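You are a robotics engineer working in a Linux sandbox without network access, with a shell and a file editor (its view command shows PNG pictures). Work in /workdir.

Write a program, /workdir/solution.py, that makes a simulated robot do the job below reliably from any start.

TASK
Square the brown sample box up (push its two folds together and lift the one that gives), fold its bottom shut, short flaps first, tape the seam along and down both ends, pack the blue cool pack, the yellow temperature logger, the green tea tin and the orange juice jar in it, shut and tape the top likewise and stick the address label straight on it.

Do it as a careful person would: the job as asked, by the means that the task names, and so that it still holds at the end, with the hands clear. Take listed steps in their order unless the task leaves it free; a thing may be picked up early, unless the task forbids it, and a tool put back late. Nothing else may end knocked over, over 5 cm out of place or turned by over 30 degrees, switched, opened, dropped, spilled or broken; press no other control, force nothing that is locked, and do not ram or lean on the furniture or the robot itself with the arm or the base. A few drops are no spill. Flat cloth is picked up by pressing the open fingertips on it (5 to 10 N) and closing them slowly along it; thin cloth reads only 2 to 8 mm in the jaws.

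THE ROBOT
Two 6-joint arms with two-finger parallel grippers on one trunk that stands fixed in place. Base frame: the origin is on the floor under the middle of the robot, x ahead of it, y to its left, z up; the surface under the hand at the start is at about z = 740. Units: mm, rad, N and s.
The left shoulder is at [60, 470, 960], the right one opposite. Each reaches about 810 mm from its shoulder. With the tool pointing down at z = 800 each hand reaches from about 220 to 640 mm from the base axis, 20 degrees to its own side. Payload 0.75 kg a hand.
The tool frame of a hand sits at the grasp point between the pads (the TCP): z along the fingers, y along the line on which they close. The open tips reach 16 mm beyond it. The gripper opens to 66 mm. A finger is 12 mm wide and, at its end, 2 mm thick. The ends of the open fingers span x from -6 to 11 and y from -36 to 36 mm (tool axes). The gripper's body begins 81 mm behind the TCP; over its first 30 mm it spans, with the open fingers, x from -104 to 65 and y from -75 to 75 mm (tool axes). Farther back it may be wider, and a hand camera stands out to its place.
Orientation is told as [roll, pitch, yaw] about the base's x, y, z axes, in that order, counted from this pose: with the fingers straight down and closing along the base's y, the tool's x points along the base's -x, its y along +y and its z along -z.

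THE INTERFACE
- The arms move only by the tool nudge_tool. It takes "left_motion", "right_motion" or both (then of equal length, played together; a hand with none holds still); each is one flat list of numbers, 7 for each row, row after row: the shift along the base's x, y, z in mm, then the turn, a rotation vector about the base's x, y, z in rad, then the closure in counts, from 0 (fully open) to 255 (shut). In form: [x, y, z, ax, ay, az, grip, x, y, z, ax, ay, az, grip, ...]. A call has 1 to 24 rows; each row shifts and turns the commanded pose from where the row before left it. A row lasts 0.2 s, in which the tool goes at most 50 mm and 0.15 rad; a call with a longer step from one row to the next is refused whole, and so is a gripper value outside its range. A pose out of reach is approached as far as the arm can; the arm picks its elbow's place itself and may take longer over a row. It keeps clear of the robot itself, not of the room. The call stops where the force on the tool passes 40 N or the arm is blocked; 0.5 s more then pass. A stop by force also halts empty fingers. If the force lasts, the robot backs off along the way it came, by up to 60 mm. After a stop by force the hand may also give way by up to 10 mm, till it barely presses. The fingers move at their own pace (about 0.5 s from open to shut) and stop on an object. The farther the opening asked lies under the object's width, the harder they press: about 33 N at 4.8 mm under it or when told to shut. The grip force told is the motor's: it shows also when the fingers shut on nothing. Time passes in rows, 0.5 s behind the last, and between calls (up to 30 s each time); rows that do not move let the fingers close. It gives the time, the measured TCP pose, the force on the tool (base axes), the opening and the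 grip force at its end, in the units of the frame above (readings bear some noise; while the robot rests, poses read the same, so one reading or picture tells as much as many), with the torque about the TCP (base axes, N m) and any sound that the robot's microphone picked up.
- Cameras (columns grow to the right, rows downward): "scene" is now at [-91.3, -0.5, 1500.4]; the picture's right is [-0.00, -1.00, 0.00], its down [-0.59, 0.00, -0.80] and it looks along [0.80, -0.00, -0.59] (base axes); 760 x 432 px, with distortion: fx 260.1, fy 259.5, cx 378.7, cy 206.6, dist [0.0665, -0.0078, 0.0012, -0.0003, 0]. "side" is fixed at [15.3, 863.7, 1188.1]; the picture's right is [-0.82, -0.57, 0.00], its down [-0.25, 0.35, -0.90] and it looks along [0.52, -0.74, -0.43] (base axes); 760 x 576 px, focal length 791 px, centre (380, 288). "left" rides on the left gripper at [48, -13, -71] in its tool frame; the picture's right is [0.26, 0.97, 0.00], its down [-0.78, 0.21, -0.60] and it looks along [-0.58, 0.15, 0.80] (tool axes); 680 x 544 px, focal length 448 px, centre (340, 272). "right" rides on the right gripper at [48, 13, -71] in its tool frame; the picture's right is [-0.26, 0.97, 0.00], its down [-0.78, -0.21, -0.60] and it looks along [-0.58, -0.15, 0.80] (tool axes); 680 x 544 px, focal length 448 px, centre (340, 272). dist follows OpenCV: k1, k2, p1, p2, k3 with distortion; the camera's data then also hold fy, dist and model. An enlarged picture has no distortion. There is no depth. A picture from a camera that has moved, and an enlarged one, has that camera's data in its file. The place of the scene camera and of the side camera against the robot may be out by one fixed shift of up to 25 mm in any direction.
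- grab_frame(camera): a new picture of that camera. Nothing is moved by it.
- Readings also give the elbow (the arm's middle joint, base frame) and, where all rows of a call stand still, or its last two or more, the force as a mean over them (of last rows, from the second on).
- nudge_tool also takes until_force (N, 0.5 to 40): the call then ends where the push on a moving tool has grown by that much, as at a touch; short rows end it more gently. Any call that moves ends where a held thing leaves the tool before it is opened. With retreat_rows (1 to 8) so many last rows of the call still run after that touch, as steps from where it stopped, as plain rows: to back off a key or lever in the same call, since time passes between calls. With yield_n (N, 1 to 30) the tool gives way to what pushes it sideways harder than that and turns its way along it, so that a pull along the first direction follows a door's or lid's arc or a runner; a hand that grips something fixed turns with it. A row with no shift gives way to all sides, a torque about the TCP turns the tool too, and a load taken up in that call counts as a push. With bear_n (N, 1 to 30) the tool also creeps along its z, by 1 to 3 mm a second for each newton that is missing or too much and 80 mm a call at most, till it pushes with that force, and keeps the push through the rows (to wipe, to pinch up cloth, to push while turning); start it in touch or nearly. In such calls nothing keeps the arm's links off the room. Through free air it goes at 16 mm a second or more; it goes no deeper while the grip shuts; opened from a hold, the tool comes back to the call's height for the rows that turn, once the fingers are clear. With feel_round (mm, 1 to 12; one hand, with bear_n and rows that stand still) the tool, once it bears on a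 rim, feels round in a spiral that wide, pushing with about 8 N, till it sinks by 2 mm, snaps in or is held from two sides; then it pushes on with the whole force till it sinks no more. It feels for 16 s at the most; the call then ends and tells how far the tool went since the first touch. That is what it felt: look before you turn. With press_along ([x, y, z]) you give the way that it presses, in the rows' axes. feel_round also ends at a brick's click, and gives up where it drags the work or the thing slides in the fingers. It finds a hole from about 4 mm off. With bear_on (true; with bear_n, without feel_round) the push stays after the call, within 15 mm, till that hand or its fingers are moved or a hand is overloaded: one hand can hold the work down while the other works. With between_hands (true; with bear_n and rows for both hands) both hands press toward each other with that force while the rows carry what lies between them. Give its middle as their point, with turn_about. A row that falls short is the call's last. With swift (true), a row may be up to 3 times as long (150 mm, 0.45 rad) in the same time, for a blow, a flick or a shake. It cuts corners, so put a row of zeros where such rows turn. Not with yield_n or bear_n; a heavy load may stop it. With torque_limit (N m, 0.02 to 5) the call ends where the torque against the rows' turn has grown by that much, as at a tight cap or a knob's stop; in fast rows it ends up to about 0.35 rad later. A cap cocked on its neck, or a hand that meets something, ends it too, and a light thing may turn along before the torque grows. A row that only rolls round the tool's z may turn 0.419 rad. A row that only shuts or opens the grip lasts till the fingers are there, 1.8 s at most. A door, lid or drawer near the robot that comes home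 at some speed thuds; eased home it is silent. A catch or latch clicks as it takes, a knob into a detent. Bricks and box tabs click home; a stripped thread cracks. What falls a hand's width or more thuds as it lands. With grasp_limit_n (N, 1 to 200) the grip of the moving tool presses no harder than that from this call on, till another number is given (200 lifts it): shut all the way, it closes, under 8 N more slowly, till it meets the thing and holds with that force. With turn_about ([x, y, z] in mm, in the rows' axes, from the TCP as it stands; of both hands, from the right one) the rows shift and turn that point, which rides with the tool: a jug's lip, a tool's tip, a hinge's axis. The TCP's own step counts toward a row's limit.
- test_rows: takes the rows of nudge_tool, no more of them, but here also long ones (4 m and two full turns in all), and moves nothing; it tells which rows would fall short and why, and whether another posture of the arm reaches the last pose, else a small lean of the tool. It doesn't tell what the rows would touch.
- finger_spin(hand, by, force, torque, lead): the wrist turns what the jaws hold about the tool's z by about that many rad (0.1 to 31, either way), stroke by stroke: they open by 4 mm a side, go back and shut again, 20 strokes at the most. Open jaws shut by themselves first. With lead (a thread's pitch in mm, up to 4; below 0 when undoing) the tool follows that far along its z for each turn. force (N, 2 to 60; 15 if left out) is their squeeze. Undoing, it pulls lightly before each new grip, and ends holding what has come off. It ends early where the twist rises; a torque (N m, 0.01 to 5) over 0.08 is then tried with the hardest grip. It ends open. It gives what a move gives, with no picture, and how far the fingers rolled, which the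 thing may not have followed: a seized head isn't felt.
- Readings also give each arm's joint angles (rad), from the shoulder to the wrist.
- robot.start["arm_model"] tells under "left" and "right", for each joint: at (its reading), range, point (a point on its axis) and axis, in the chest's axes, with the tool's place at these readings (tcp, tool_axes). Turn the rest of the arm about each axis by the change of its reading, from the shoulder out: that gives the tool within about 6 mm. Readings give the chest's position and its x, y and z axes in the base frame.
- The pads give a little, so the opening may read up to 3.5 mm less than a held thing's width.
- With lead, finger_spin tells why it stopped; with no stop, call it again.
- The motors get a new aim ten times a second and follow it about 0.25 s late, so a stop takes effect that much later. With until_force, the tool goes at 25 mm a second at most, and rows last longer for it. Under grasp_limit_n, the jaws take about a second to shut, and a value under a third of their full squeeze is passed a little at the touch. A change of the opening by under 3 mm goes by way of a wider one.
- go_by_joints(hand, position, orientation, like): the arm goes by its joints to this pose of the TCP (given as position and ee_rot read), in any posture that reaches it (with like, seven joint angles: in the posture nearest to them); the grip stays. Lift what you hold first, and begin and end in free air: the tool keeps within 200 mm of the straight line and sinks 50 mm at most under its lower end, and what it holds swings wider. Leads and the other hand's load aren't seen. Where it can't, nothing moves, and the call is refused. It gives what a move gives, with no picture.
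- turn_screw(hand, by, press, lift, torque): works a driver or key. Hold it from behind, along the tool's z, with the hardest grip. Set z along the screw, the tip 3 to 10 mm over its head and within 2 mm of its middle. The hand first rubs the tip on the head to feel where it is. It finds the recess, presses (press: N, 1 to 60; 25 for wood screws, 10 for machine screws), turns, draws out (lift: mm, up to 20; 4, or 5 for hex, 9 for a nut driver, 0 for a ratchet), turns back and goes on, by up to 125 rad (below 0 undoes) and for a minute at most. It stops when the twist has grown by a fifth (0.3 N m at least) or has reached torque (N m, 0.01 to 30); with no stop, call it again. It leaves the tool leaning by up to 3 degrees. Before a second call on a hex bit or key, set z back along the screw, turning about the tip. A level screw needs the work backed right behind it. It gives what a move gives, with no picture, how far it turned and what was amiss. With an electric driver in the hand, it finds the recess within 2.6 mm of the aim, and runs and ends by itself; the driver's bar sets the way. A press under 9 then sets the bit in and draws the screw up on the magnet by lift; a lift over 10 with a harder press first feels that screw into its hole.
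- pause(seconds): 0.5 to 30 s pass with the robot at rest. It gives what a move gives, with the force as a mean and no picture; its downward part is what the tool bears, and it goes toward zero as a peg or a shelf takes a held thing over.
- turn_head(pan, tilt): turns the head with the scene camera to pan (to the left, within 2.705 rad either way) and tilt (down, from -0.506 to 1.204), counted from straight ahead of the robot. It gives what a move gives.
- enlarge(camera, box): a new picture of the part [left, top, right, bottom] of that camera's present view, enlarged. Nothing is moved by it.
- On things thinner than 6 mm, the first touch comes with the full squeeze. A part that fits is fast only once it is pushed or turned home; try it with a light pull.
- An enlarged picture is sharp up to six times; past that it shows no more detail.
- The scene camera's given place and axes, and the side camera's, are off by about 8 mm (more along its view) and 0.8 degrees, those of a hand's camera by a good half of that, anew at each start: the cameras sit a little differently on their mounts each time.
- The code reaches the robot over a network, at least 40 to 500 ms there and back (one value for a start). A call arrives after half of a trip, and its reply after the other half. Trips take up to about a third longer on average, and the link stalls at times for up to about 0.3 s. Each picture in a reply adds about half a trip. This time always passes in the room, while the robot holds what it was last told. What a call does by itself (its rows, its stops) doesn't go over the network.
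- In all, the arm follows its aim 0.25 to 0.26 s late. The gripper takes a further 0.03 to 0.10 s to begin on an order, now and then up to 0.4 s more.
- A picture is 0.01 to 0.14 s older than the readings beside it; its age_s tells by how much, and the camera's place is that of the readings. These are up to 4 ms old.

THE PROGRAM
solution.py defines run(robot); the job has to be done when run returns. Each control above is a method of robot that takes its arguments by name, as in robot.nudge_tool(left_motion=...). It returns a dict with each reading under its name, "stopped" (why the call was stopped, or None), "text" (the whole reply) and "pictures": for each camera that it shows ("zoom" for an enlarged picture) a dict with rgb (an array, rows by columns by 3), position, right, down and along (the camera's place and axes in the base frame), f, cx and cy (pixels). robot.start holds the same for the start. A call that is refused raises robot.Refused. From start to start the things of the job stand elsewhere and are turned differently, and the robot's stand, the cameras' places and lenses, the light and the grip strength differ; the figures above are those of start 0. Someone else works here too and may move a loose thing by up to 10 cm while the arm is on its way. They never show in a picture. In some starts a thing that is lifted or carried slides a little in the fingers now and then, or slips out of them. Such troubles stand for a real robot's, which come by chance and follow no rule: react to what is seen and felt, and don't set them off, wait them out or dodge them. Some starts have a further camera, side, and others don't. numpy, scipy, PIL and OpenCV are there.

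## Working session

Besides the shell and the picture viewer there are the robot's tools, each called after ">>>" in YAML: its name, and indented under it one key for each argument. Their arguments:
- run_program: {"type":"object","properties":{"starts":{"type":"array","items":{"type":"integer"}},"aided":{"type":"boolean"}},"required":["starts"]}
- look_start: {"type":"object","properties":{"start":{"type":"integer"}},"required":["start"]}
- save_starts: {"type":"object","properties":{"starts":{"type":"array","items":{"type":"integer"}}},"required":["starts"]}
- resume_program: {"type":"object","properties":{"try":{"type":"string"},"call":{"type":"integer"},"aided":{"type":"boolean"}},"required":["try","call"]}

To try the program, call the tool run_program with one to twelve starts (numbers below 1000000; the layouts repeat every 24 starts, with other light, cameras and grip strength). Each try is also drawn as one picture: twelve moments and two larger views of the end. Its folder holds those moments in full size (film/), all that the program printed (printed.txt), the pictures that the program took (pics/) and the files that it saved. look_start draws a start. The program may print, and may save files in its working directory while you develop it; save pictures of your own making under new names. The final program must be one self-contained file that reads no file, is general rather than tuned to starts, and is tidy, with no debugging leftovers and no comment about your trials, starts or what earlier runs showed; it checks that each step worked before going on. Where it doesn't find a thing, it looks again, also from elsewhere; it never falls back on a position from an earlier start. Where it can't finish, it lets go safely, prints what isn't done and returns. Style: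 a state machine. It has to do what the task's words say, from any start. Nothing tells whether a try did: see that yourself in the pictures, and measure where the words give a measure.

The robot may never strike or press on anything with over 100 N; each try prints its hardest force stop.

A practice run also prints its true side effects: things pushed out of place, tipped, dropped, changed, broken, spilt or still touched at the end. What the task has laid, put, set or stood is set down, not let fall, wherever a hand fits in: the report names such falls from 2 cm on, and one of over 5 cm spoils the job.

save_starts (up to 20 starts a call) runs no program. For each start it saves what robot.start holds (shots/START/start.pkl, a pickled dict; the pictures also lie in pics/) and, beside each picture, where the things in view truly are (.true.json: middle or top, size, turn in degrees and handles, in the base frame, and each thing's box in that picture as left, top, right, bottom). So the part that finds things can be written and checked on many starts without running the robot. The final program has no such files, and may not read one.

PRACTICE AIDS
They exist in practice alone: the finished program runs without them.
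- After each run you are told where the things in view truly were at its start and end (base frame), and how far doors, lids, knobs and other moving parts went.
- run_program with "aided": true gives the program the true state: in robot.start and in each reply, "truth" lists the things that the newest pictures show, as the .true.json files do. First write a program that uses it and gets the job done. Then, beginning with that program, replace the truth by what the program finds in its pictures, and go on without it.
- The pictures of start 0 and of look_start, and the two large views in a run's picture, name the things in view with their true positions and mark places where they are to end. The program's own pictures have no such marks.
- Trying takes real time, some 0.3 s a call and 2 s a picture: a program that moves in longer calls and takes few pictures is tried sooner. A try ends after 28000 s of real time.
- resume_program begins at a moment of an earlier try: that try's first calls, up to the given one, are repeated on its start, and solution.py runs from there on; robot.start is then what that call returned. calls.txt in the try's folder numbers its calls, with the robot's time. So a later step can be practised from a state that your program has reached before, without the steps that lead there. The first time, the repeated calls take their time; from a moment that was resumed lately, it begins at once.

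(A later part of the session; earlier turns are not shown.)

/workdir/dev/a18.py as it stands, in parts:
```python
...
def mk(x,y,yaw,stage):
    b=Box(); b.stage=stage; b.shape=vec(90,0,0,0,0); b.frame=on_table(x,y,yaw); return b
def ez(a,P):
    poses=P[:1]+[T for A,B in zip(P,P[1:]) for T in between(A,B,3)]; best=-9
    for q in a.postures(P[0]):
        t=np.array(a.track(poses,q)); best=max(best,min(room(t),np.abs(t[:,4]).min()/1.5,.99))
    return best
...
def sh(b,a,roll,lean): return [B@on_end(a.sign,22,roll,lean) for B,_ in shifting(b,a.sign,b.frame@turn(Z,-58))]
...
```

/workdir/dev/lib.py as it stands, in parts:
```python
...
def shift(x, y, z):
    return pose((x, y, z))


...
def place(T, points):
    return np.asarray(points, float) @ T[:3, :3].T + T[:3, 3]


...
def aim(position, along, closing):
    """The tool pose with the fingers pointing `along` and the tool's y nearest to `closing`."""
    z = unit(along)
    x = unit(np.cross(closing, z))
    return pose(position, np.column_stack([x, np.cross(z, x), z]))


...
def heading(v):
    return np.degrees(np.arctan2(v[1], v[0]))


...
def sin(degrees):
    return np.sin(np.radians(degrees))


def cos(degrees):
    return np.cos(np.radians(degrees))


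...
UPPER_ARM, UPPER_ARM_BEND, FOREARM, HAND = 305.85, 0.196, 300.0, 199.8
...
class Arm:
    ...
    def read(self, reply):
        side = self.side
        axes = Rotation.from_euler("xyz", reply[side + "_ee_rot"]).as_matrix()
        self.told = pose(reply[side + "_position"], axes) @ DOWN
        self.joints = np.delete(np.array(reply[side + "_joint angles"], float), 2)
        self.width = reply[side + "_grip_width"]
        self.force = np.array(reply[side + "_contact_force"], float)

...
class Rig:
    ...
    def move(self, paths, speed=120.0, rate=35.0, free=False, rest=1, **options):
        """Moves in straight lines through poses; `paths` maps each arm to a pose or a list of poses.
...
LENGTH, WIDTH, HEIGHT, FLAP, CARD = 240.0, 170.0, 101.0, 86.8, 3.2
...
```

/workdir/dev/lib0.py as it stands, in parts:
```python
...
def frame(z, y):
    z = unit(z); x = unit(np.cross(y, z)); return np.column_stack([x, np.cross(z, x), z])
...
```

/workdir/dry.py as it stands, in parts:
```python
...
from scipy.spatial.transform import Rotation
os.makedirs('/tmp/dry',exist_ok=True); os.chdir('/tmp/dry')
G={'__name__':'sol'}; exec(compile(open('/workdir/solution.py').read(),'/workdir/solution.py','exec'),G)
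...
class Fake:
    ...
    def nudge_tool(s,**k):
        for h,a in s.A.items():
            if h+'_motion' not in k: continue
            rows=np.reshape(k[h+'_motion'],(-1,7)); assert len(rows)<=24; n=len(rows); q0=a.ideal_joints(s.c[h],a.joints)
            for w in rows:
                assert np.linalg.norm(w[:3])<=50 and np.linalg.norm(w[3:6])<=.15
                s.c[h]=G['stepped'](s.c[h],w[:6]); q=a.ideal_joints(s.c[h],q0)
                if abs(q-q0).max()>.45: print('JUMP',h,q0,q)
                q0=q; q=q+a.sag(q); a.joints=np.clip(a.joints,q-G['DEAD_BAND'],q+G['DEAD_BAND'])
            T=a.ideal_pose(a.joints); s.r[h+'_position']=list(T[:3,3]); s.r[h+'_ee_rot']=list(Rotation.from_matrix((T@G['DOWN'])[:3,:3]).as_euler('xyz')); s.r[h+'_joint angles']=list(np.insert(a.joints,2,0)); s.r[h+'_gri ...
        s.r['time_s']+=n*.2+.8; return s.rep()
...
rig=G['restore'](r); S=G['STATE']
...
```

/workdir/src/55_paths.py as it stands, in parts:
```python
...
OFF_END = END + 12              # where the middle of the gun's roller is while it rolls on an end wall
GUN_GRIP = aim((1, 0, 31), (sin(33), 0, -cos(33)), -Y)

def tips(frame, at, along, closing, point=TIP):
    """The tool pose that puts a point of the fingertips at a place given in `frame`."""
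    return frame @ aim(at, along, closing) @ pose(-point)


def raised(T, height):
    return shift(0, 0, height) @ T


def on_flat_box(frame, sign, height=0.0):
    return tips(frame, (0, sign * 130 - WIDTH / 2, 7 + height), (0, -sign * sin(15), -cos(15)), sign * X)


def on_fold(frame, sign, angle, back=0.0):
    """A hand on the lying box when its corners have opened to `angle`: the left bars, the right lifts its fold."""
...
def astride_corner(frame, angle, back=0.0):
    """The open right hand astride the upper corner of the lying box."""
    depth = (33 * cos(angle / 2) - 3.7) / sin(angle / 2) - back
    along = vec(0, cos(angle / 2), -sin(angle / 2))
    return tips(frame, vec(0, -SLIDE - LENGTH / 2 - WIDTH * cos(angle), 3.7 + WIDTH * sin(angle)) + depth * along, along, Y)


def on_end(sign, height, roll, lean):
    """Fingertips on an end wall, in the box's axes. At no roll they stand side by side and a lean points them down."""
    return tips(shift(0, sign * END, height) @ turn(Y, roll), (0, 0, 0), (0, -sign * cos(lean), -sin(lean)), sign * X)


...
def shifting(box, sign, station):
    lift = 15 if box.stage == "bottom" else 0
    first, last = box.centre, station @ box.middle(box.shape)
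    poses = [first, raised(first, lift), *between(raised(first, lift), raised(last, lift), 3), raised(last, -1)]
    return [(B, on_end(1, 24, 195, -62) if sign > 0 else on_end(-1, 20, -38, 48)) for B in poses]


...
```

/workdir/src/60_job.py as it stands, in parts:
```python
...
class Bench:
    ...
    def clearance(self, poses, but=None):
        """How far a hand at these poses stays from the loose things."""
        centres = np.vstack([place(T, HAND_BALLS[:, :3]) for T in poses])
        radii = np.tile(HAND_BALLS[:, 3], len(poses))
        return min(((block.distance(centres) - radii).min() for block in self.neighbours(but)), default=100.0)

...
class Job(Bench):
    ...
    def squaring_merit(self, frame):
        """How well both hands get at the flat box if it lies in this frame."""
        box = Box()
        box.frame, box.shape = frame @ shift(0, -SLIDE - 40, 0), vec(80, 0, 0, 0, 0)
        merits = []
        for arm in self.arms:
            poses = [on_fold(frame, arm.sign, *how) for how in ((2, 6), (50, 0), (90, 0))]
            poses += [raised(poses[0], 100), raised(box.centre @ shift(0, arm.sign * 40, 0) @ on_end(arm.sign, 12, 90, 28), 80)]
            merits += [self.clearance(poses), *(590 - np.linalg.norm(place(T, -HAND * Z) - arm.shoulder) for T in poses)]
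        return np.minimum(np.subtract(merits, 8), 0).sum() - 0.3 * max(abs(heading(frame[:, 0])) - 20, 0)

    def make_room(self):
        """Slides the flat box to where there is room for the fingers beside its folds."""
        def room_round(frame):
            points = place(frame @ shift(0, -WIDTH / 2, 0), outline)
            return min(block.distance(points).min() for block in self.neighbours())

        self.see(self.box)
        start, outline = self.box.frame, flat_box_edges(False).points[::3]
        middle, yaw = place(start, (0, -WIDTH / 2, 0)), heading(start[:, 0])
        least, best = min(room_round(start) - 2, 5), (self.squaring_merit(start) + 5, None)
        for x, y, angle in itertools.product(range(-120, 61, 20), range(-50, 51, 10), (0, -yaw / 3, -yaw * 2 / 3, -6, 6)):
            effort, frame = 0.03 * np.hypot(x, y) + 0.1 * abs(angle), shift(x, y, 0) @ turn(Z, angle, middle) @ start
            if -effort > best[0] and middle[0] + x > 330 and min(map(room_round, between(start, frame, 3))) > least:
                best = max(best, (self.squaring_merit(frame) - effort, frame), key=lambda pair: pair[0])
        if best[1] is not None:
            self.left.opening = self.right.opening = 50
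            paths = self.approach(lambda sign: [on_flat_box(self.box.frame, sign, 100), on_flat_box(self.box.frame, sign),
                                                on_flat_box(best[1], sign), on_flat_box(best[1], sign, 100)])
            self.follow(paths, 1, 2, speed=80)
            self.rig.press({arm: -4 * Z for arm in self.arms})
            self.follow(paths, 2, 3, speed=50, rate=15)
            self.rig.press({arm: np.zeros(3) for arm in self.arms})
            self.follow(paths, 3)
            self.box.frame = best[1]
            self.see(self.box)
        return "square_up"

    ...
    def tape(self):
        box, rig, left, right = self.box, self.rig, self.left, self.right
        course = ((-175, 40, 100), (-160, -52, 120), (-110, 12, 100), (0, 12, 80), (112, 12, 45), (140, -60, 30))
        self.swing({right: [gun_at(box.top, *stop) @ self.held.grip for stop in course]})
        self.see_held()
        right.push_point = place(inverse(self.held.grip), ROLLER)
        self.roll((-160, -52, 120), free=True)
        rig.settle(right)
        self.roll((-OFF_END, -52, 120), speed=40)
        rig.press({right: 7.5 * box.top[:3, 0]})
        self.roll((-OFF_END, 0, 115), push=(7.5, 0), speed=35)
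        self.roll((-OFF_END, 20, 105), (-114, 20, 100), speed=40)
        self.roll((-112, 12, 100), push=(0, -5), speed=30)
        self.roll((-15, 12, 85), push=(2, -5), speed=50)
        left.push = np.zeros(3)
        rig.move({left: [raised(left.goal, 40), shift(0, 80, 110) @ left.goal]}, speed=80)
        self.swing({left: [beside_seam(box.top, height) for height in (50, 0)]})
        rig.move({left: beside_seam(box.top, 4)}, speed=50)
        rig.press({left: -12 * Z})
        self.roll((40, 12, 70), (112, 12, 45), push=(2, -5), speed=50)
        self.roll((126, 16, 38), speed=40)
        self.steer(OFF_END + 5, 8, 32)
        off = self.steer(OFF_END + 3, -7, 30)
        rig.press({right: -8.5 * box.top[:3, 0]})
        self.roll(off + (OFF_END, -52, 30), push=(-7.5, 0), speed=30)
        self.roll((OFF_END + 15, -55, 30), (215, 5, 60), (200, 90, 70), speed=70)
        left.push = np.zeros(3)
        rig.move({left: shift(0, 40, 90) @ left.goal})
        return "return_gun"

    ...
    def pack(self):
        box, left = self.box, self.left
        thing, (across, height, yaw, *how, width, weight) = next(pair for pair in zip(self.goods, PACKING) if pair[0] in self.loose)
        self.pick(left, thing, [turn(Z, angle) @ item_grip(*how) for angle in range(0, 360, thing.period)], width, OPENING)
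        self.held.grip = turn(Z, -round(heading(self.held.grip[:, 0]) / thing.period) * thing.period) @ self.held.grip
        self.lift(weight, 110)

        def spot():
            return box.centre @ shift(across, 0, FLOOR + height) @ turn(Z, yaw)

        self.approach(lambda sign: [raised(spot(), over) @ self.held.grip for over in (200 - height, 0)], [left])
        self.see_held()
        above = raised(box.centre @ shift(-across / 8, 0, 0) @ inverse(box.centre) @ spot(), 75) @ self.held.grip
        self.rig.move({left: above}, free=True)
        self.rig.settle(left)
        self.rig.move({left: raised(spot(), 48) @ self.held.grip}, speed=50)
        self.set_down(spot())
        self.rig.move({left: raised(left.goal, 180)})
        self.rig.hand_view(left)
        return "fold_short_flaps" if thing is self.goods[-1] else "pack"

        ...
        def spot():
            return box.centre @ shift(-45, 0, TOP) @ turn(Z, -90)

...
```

```bash
cd /workdir && sed -i 's/on_end(1, 24, 195, -62)/on_end(1, 25, 220, -65)/' src/55_paths.py && ./b dev/job.py && for i in 3 14 0 9 18 21; do ./dry.py $i; done; grep == /tmp/dry/notes.txt
```

```text
JUMP right [ 0.8  0.1  2.2 -0.7 -0.2 -0.2] [ 0.7  0.2  2.1 -1.2 -0.3  0.2]
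ended in tape bottom call 118
DRY FAIL Trouble('the right arm does not reach') [('main', 1745), ('tape', 1520), ('_r', 1718), ('roll', 1481), ('move', 381)] [(np.float64(-0.02), array([ 1.7,  0.8,  1. , -1.4,  1.2,  0.6]), array([ 1.7,  0.7,  0.8, -1. ,  1.2,  0.5]), array([ 1.6,  0.6,  0.4, -0.7,  1.3,  0.3]))]
ended in make_room lying call 7
DRY FAIL Trouble('the right arm does not reach') [('main', 1745), ('make_room', 1385), ('approach', 1195), ('swing', 1184), ('swing', 421)] [(np.float64(-0.22), array([ 0.8,  1.2,  0.2, -2.9, -1.7,  1.9]), array([ 0.9,  1.4,  0.2, -2.9, -1.5,  1.9]), array([ 0.9,  1. ,  0.7, -2.9, -1.4,  2.1]))]
JUMP right [ 0.8  0.1  2.2 -0.8 -0.2 -0.2] [ 0.7  0.1  2.2 -1.3 -0.3  0.1]
JUMP right [ 0.7  0.1  2.2 -1.2 -0.3  0.1] [ 0.8  0.1  2.2 -0.8 -0.2 -0.2]
ended in pack top call 257
DRY FAIL Trouble('the left arm does not reach') [('main', 1745), ('pack', 1579), ('move', 381)] [(np.float64(-0.22), array([ 0.9,  1. ,  0.8,  0.3,  1.6, -2.3]), array([ 0.9,  0.9,  0.6,  0.3,  1.9, -2.2]), array([ 0.9,  1. ,  0.2,  0.4,  2.2, -2. ]))]
JUMP right [ 0.4 -0.1  2.7 -1.3  0.3 -1.4] [ 0.4 -0.   2.7 -1.8  0.3 -0.9]
JUMP right [ 0.4 -0.1  2.6 -1.3  0.3 -1.4] [ 0.4 -0.   2.7 -1.8  0.2 -1. ]
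JUMP right [ 0.4 -0.   2.7 -1.9  0.3 -0.8] [ 0.4 -0.1  2.7 -1.4  0.3 -1.3]
ended in pack top call 263
DRY FAIL Trouble('the left arm does not reach') [('main', 1745), ('pack', 1572), ('approach', 1195), ('swing', 1184), ('swing', 421)] [(np.float64(-0.36), array([ 1. ,  1. ,  0.2, -2.7, -2.1,  1.1]), array([ 1. ,  1. ,  0.6, -2.8, -1.8,  1. ]), array([ 1. ,  1.1,  0.8, -2.8, -1.5,  0.9]))]
ended in square_up lying call 16
DRY FAIL Trouble('the left arm does not reach') [('main', 1745), ('square_up', 1409), ('move', 381)] [(np.float64(-0.12), array([ 0.9,  0.5,  1.9,  0.1,  0.4, -0.2]), array([ 0.9,  0.6,  2. ,  2.6,  0.2, -2.7]), array([ 0.9,  0.7,  2.2,  2.9,  0.7, -3.1]))]
JUMP right [ 0.8  0.1  2.2 -0.8 -0.2 -0.2] [ 0.7  0.1  2.2 -1.3 -0.3  0.1]
JUMP right [ 0.7  0.1  2.2 -1.2 -0.3  0.1] [ 0.8  0.1  2.2 -0.8 -0.2 -0.2]
ended in pack top call 265
DRY FAIL Trouble('the left arm does not reach') [('main', 1745), ('pack', 1579), ('move', 381)] [(np.float64(-0.22), array([ 0.9,  1. ,  0.8,  0.3,  1.6, -2.3]), array([ 0.9,  0.9,  0.6,  0.3,  1.9, -2.2]), array([ 0.9,  1. ,  0.2,  0.4,  2.2, -2. ]))]
== survey lying call 0 t 0 cpu 1
== make_room lying call 6 t 3 cpu 1
== square_up lying call 8 t 3 cpu 1
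== stand_up lying call 22 t 39 cpu 1
== fold_short_flaps bottom call 39 t 63 cpu 1
== fold_long_flaps bottom call 49 t 84 cpu 1
== hold_shut bottom call 76 t 133 cpu 2
== take_gun bottom call 88 t 153 cpu 2
== tape bottom call 96 t 166 cpu 2
== return_gun bottom call 124 t 229 cpu 3
== check_tape bottom call 133 t 241 cpu 3
== turn_over bottom call 138 t 251 cpu 3
== spread_flaps top call 179 t 321 cpu 3
== pack top call 188 t 336 cpu 4
== pack top call 208 t 363 cpu 4
== pack top call 229 t 397 cpu 4
== pack top call 249 t 426 cpu 4
```

```bash
cd /workdir && python3 - <<'E'
p='/workdir/src/55_paths.py'; s=open(p).read()
s=s.replace("tips(frame, (0, sign * 130 - WIDTH / 2, 7 + height), (0, -sign * sin(15), -cos(15)), sign * X)","tips(frame, (-20, sign * 150 - WIDTH / 2, 7 + height), (sin(15), 0, -cos(15)), Y)")
open(p,'w').write(s)
p='/workdir/src/60_job.py'; s=open(p).read()
s=s.replace("(OFF_END + 15, -55, 30), (215, 5, 60), (200, 90, 70)","(OFF_END + 15, -55, 30), (175, -20, 45), (175, 60, 65), (150, 100, 75)")
s=s.replace("""            poses = [on_fold(frame, arm.sign, *how) for how in ((2, 6), (50, 0), (90, 0))]
            poses += [raised(poses[0], 100), raised(box.centre @ shift(0, arm.sign * 40, 0) @ on_end(arm.sign, 12, 90, 28), 80)]
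            merits += [self.clearance(poses), *(590 - np.linalg.norm(place(T, -HAND * Z) - arm.shoulder) for T in poses)]
        return np.minimum(np.subtract(merits, 8), 0).sum() - 0.3 * max(abs(heading(frame[:, 0])) - 20, 0)
""","""            poses = [on_fold(frame, arm.sign, *how) for how in ((2, 5), (50, 0), (90, 0))]
            poses += [raised(poses[0], 100), raised(box.centre @ shift(0, arm.sign * 40, 0) @ on_end(arm.sign, 12, 90, 28), 80)]
            merits += [self.clearance(poses) - 3, min(590 - np.linalg.norm(place(T, -HAND * Z) - arm.shoulder) for T in poses)]
        return np.minimum([*merits, 2 * (19 - abs(heading(frame[:, 0])))], 0).sum()
""")
s=s.replace("self.squaring_merit(start) + 5","self.squaring_merit(start) + 3")
s=s.replace("""[raised(spot(), over) @ self.held.grip for over in (200 - height, 0)], [left])""","""[shift(0, 70, 195 - height) @ spot() @ self.held.grip, spot() @ self.held.grip], [left])""")
s=s.replace("self.rig.move({left: above}, free=True)","self.rig.move({left: [shift(0, 15, 55) @ above, above]}, free=True)")
s=s.replace("self.rig.move({left: raised(left.goal, 180)})","self.rig.move({left: [shift(0, 15, 100) @ left.goal, shift(0, 70, 180) @ left.goal]})")
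open(p,'w').write(s)
E
./b dev/job.py; cat > dev/a19.py <<'E'
import sys; sys.argv=['','none']; exec(open('dev/a18.py').read())
for roll,lean in ((-20,55),(-38,48),(-38,58),(-55,48),(-70,48),(-55,58),(-90,45),(-55,38)):
    print(roll,lean,*[[int(100*ez(R,sh(mk(x,y,58,st),R,roll,lean))) for x in(352,392) for y in(-50,0,50)] for st in('bottom','top')])
E
python3 dev/a19.py; cat > dryall <<'E'
#!/bin/bash
cd /workdir; for i in ${@:-$(seq 0 23)}; do echo $i; done | xargs -P2 -I{} sh -c 'o=$(./dry.py {}); echo {} jumps $(echo "$o" | grep -c JUMP) $(echo "$o" | grep -v JUMP | cut -c1-330)' | sort -n
E
chmod +x dryall; sed -i "s#os.makedirs('/tmp/dry',exist_ok=True); os.chdir('/tmp/dry')#D='/tmp/dry/'+sys.argv[1]; os.makedirs(D,exist_ok=True); os.chdir(D)#; s#print('JUMP',h,q0,q)#print('JUMP',G['STATE'].get('state'),h,q0,q)#" dry.py; export OMP_NUM_THREADS=1 OPENBLAS_NUM_THREADS=1; time ./dryall
```

```text
-20 55 [24, 21, 20, 28, 14, -22] [20, 14, 10, 22, 10, -22]
-38 48 [19, 13, 9, 22, 15, 9] [34, 28, 19, 22, 15, 3]
-38 58 [1, 3, 4, 4, 1, 6] [27, 21, 16, 24, 19, 13]
-55 48 [37, 34, 30, 36, 32, 26] [33, 28, 22, 23, 18, 10]
-70 48 [36, 43, 37, 38, 33, 26] [27, 23, 18, 19, 14, 7]
-55 58 [27, 24, 21, 26, 23, 18] [44, 39, 33, 35, 30, 23]
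-90 45 [20, 30, 24, 22, 20, 13] [-5, 8, 3, 3, 0, -7]
-55 38 [27, 32, 24, 20, 18, 7] [21, 15, 8, 9, 2, -9]
0 jumps 2 ended in fold_long_flaps top call 283 DRY FAIL Trouble('the box is not between my hands') [('main', 1745), ('fold_long_flaps', 1442), ('bring_box', 1317), ('carry', 1223)]
1 jumps 4 ended in fold_long_flaps top call 294 DRY FAIL Trouble('the box is not between my hands') [('main', 1745), ('fold_long_flaps', 1442), ('bring_box', 1317), ('carry', 1223)]
2 jumps 2 ended in fold_long_flaps top call 288 DRY FAIL Trouble('the box is not between my hands') [('main', 1745), ('fold_long_flaps', 1442), ('bring_box', 1317), ('carry', 1223)]
3 jumps 2 ended in fold_long_flaps top call 297 DRY FAIL Trouble('the box is not between my hands') [('main', 1745), ('fold_long_flaps', 1442), ('bring_box', 1317), ('carry', 1223)]
4 jumps 7 ended in pack top call 213 DRY FAIL Trouble('the left arm does not reach') [('main', 1745), ('pack', 1565), ('pick', 1735), ('pick', 1243), ('swing', 1184), ('swing', 421)] [(np.float64(-0.14), array([ 0.4, 0.7, 1.3, 3.1, -1.5, -0.1]), array([ 0.4, 0.7, 1.5, 3.1, -1.3, -0.1]), array([ 0.4, 0.7, 1.6, 3.1, -1.2, -0.1]))]
5 jumps 2 ended in fold_long_flaps top call 291 DRY FAIL Trouble('the box is not between my hands') [('main', 1745), ('fold_long_flaps', 1442), ('bring_box', 1317), ('carry', 1223)]
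6 jumps 2 ended in take_gun bottom call 88 DRY FAIL Trouble('the right arm does not reach') [('main', 1745), ('take_gun', 1470), ('lift', 1264), ('move', 381)] [(np.float64(-0.01), array([0.2, 0.5, 2.2, 2.6, 0.1, 0.5]), array([0.2, 0.2, 2.2, 0.2, 0.2, 2.8]), array([0.2, 0.1, 2.1, 0.1, 0.4, 3. ]))]
7 jumps 2 ended in fold_long_flaps top call 302 DRY FAIL Trouble('the box is not between my hands') [('main', 1745), ('fold_long_flaps', 1442), ('bring_box', 1317), ('carry', 1223)]
8 jumps 2 ended in fold_long_flaps top call 284 DRY FAIL Trouble('the box is not between my hands') [('main', 1745), ('fold_long_flaps', 1442), ('bring_box', 1317), ('carry', 1223)]
9 jumps 3 ended in fold_long_flaps top call 307 DRY FAIL Trouble('the box is not between my hands') [('main', 1745), ('fold_long_flaps', 1442), ('bring_box', 1317), ('carry', 1223)]
10 jumps 2 ended in fold_long_flaps top call 296 DRY FAIL Trouble('the box is not between my hands') [('main', 1745), ('fold_long_flaps', 1442), ('bring_box', 1317), ('carry', 1223)]
11 jumps 0 ended in square_up lying call 18 DRY FAIL Trouble('the right arm does not reach') [('main', 1745), ('square_up', 1413), ('move', 381)] [(np.float64(-0.22), array([0.5, 0.8, 1.1, 0.8, 1. , 0.2]), array([0.7, 1.1, 0.5, 0.4, 1.3, 0.6]), array([0.8, 1.2, 0.2, 0.3, 1.4, 0.8]))]
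12 jumps 7 ended in fold_long_flaps top call 288 DRY FAIL Trouble('the box is not between my hands') [('main', 1745), ('fold_long_flaps', 1442), ('bring_box', 1317), ('carry', 1223)]
13 jumps 2 ended in fold_long_flaps top call 285 DRY FAIL Trouble('the box is not between my hands') [('main', 1745), ('fold_long_flaps', 1442), ('bring_box', 1317), ('carry', 1223)]
14 jumps 0 ended in square_up lying call 26 DRY FAIL Trouble('the right arm does not reach') [('main', 1745), ('square_up', 1413), ('move', 381)] [(np.float64(-0.22), array([0.7, 0.7, 1.2, 0.8, 1. , 0.2]), array([0.9, 1. , 0.6, 0.5, 1.2, 0.6]), array([0.9, 1.2, 0.2, 0.3, 1.4, 0.8]))]
15 jumps 2 ended in fold_long_flaps top call 277 DRY FAIL Trouble('the box is not between my hands') [('main', 1745), ('fold_long_flaps', 1442), ('bring_box', 1317), ('carry', 1223)]
16 jumps 6 ended in fold_long_flaps top call 295 DRY FAIL Trouble('the box is not between my hands') [('main', 1745), ('fold_long_flaps', 1442), ('bring_box', 1317), ('carry', 1223)]
17 jumps 3 ended in fold_long_flaps top call 291 DRY FAIL Trouble('the box is not between my hands') [('main', 1745), ('fold_long_flaps', 1442), ('bring_box', 1317), ('carry', 1223)]
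18 jumps 2 ended in fold_long_flaps top call 293 DRY FAIL Trouble('the box is not between my hands') [('main', 1745), ('fold_long_flaps', 1442), ('bring_box', 1317), ('carry', 1223)]
19 jumps 0 ended in square_up lying call 18 DRY FAIL Trouble('the right arm does not reach') [('main', 1745), ('square_up', 1413), ('move', 381)] [(np.float64(-0.22), array([0.6, 0.7, 1.2, 0.8, 0.8, 0.3]), array([0.8, 1. , 0.7, 0.4, 1.1, 0.7]), array([0.8, 1.2, 0.2, 0.3, 1.4, 0.9]))]
20 jumps 6 ended in fold_long_flaps top call 285 DRY FAIL Trouble('the box is not between my hands') [('main', 1745), ('fold_long_flaps', 1442), ('bring_box', 1317), ('carry', 1223)]
21 jumps 2 ended in fold_long_flaps top call 299 DRY FAIL Trouble('the box is not between my hands') [('main', 1745), ('fold_long_flaps', 1442), ('bring_box', 1317), ('carry', 1223)]
22 jumps 10 ended in pack top call 193 DRY FAIL Trouble('the left arm does not reach') [('main', 1745), ('pack', 1565), ('pick', 1735), ('pick', 1243), ('swing', 1184), ('swing', 421)] [(np.float64(-0.22), array([ 0.5, 1.2, 0.2, -2.8, -1.5, 2.1]), array([ 0.5, 1.3, 0.2, -2.8, -1.4, 2.1]), array([ 0.5, 1.4, 0.2, -2.8, -1.4, 2.1]))]
23 jumps 2 ended in pack top call 212 DRY FAIL Trouble('the left arm does not reach') [('main', 1745), ('pack', 1565), ('pick', 1735), ('pick', 1243), ('swing', 1184), ('swing', 421)] [(np.float64(-0.05), array([ 0.5, 1. , 0.8, 2.8, -1.3, -2. ]), array([ 0.5, 1.1, 0.7, 2.8, -1.2, -2. ]), array([ 0.5, 1.2, 0.5, 2.8, -1.2, -2. ]))]
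real	1m5.040s
user	2m5.938s
sys	0m2.208s
```

```bash
cd /workdir && python3 - <<'E'
p='/workdir/src/55_paths.py'; s=open(p).read()
s=s.replace("on_end(-1, 20, -38, 48)","on_end(-1, 22, -54, 54)")
s=s.replace("aim((1, 0, 31), (sin(33), 0, -cos(33)), -Y)","aim((2, 0, 31), -Z, -Y)")
open(p,'w').write(s)
p='/workdir/src/60_job.py'; s=open(p).read()
s=s.replace("""            merits += [self.clearance(poses) - 3,""","""            poses += [astride_corner(frame, 131)] * (arm is self.right)
            merits += [self.clearance(poses) - 3,""")
open(p,'w').write(s)
p='/workdir/dry.py'; s=open(p).read()
s=s.replace("            rows=np.reshape","            if 'rig' in globals(): b=getattr(rig,h); a.pushing,a.load,a.push_point=b.pushing,b.load,b.push_point\n            rows=np.reshape")
open(p,'w').write(s)
E
sed -i 's#^cd /workdir;#cd /workdir; export OMP_NUM_THREADS=1 OPENBLAS_NUM_THREADS=1;#' dryall; ./b dev/job.py; ./dryall 3 0 9 11 14 19 6; ./dry.py 3
```

```text
0 jumps 4 ended in done top call 392 dry ok 392 calls 694 s
3 jumps 4 ended in done top call 403 dry ok 403 calls 704 s
6 jumps 2 ended in take_gun bottom call 83 DRY FAIL Trouble('the right arm does not reach') [('main', 1746), ('take_gun', 1470), ('pick', 1736), ('pick', 1243), ('swing', 1184), ('swing', 421)] [(np.float64(-0.19), array([ 0.2, 0.5, 1.6, -3.1, -1.1, -0.1]), array([ 0.2, 0.5, 1.7, -3.1, -0.9, -0.1]), array([ 0.2, 0.6, 1.7, -3.1, -0.8, -0.1]))]
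9 jumps 4 ended in done top call 406 dry ok 406 calls 716 s
11 jumps 4 ended in done top call 407 dry ok 407 calls 714 s
14 jumps 4 ended in done top call 409 dry ok 409 calls 734 s
19 jumps 6 ended in done top call 397 dry ok 397 calls 710 s
JUMP fold_long_flaps right [ 1.   0.1  2.3  0.5 -0.4 -1.5] [ 0.9  0.2  2.3  0.  -0.4 -1.2]
JUMP fold_long_flaps right [ 0.9  0.2  2.3  0.  -0.4 -1.2] [ 0.8  0.2  2.2 -0.5 -0.4 -0.8]
JUMP turn_over right [ 0.8  0.2  2.2 -0.5 -0.4 -0.8] [ 0.9  0.1  2.3  0.  -0.4 -1.2]
JUMP turn_over right [ 0.9  0.1  2.3  0.  -0.4 -1.2] [ 1.   0.1  2.3  0.5 -0.4 -1.5]
ended in done top call 403
dry ok 403 calls 704 s
```

```bash
cd /workdir && wc -l src/*.py dev/job.py dev/tail.py && cat b
```

```text
  124 src/10_geometry.py
  367 src/20_arm.py
  157 src/30_vision.py
  144 src/40_calibrate.py
  203 src/50_things.py
  107 src/55_paths.py
  502 src/60_job.py
   59 dev/job.py
   74 dev/tail.py
 1737 total
#!/bin/bash
# b [experiment.py] : build solution.py (final form without argument) and dev/lib.py
cd /workdir
python3 - "$@" <<'P'
import sys,glob
src='\n\n\n'.join(open(f).read().strip('\n') for f in sorted(glob.glob('src/*.py')))+'\n'
open('dev/lib.py','w').write(src+open('dev/off.py').read())
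if len(sys.argv)>1: src+=open('dev/tail.py').read()+''.join(open(f).read() for f in sys.argv[1:])
compile(src,'solution.py','exec'); open('solution.py','w').write(src)
P
```

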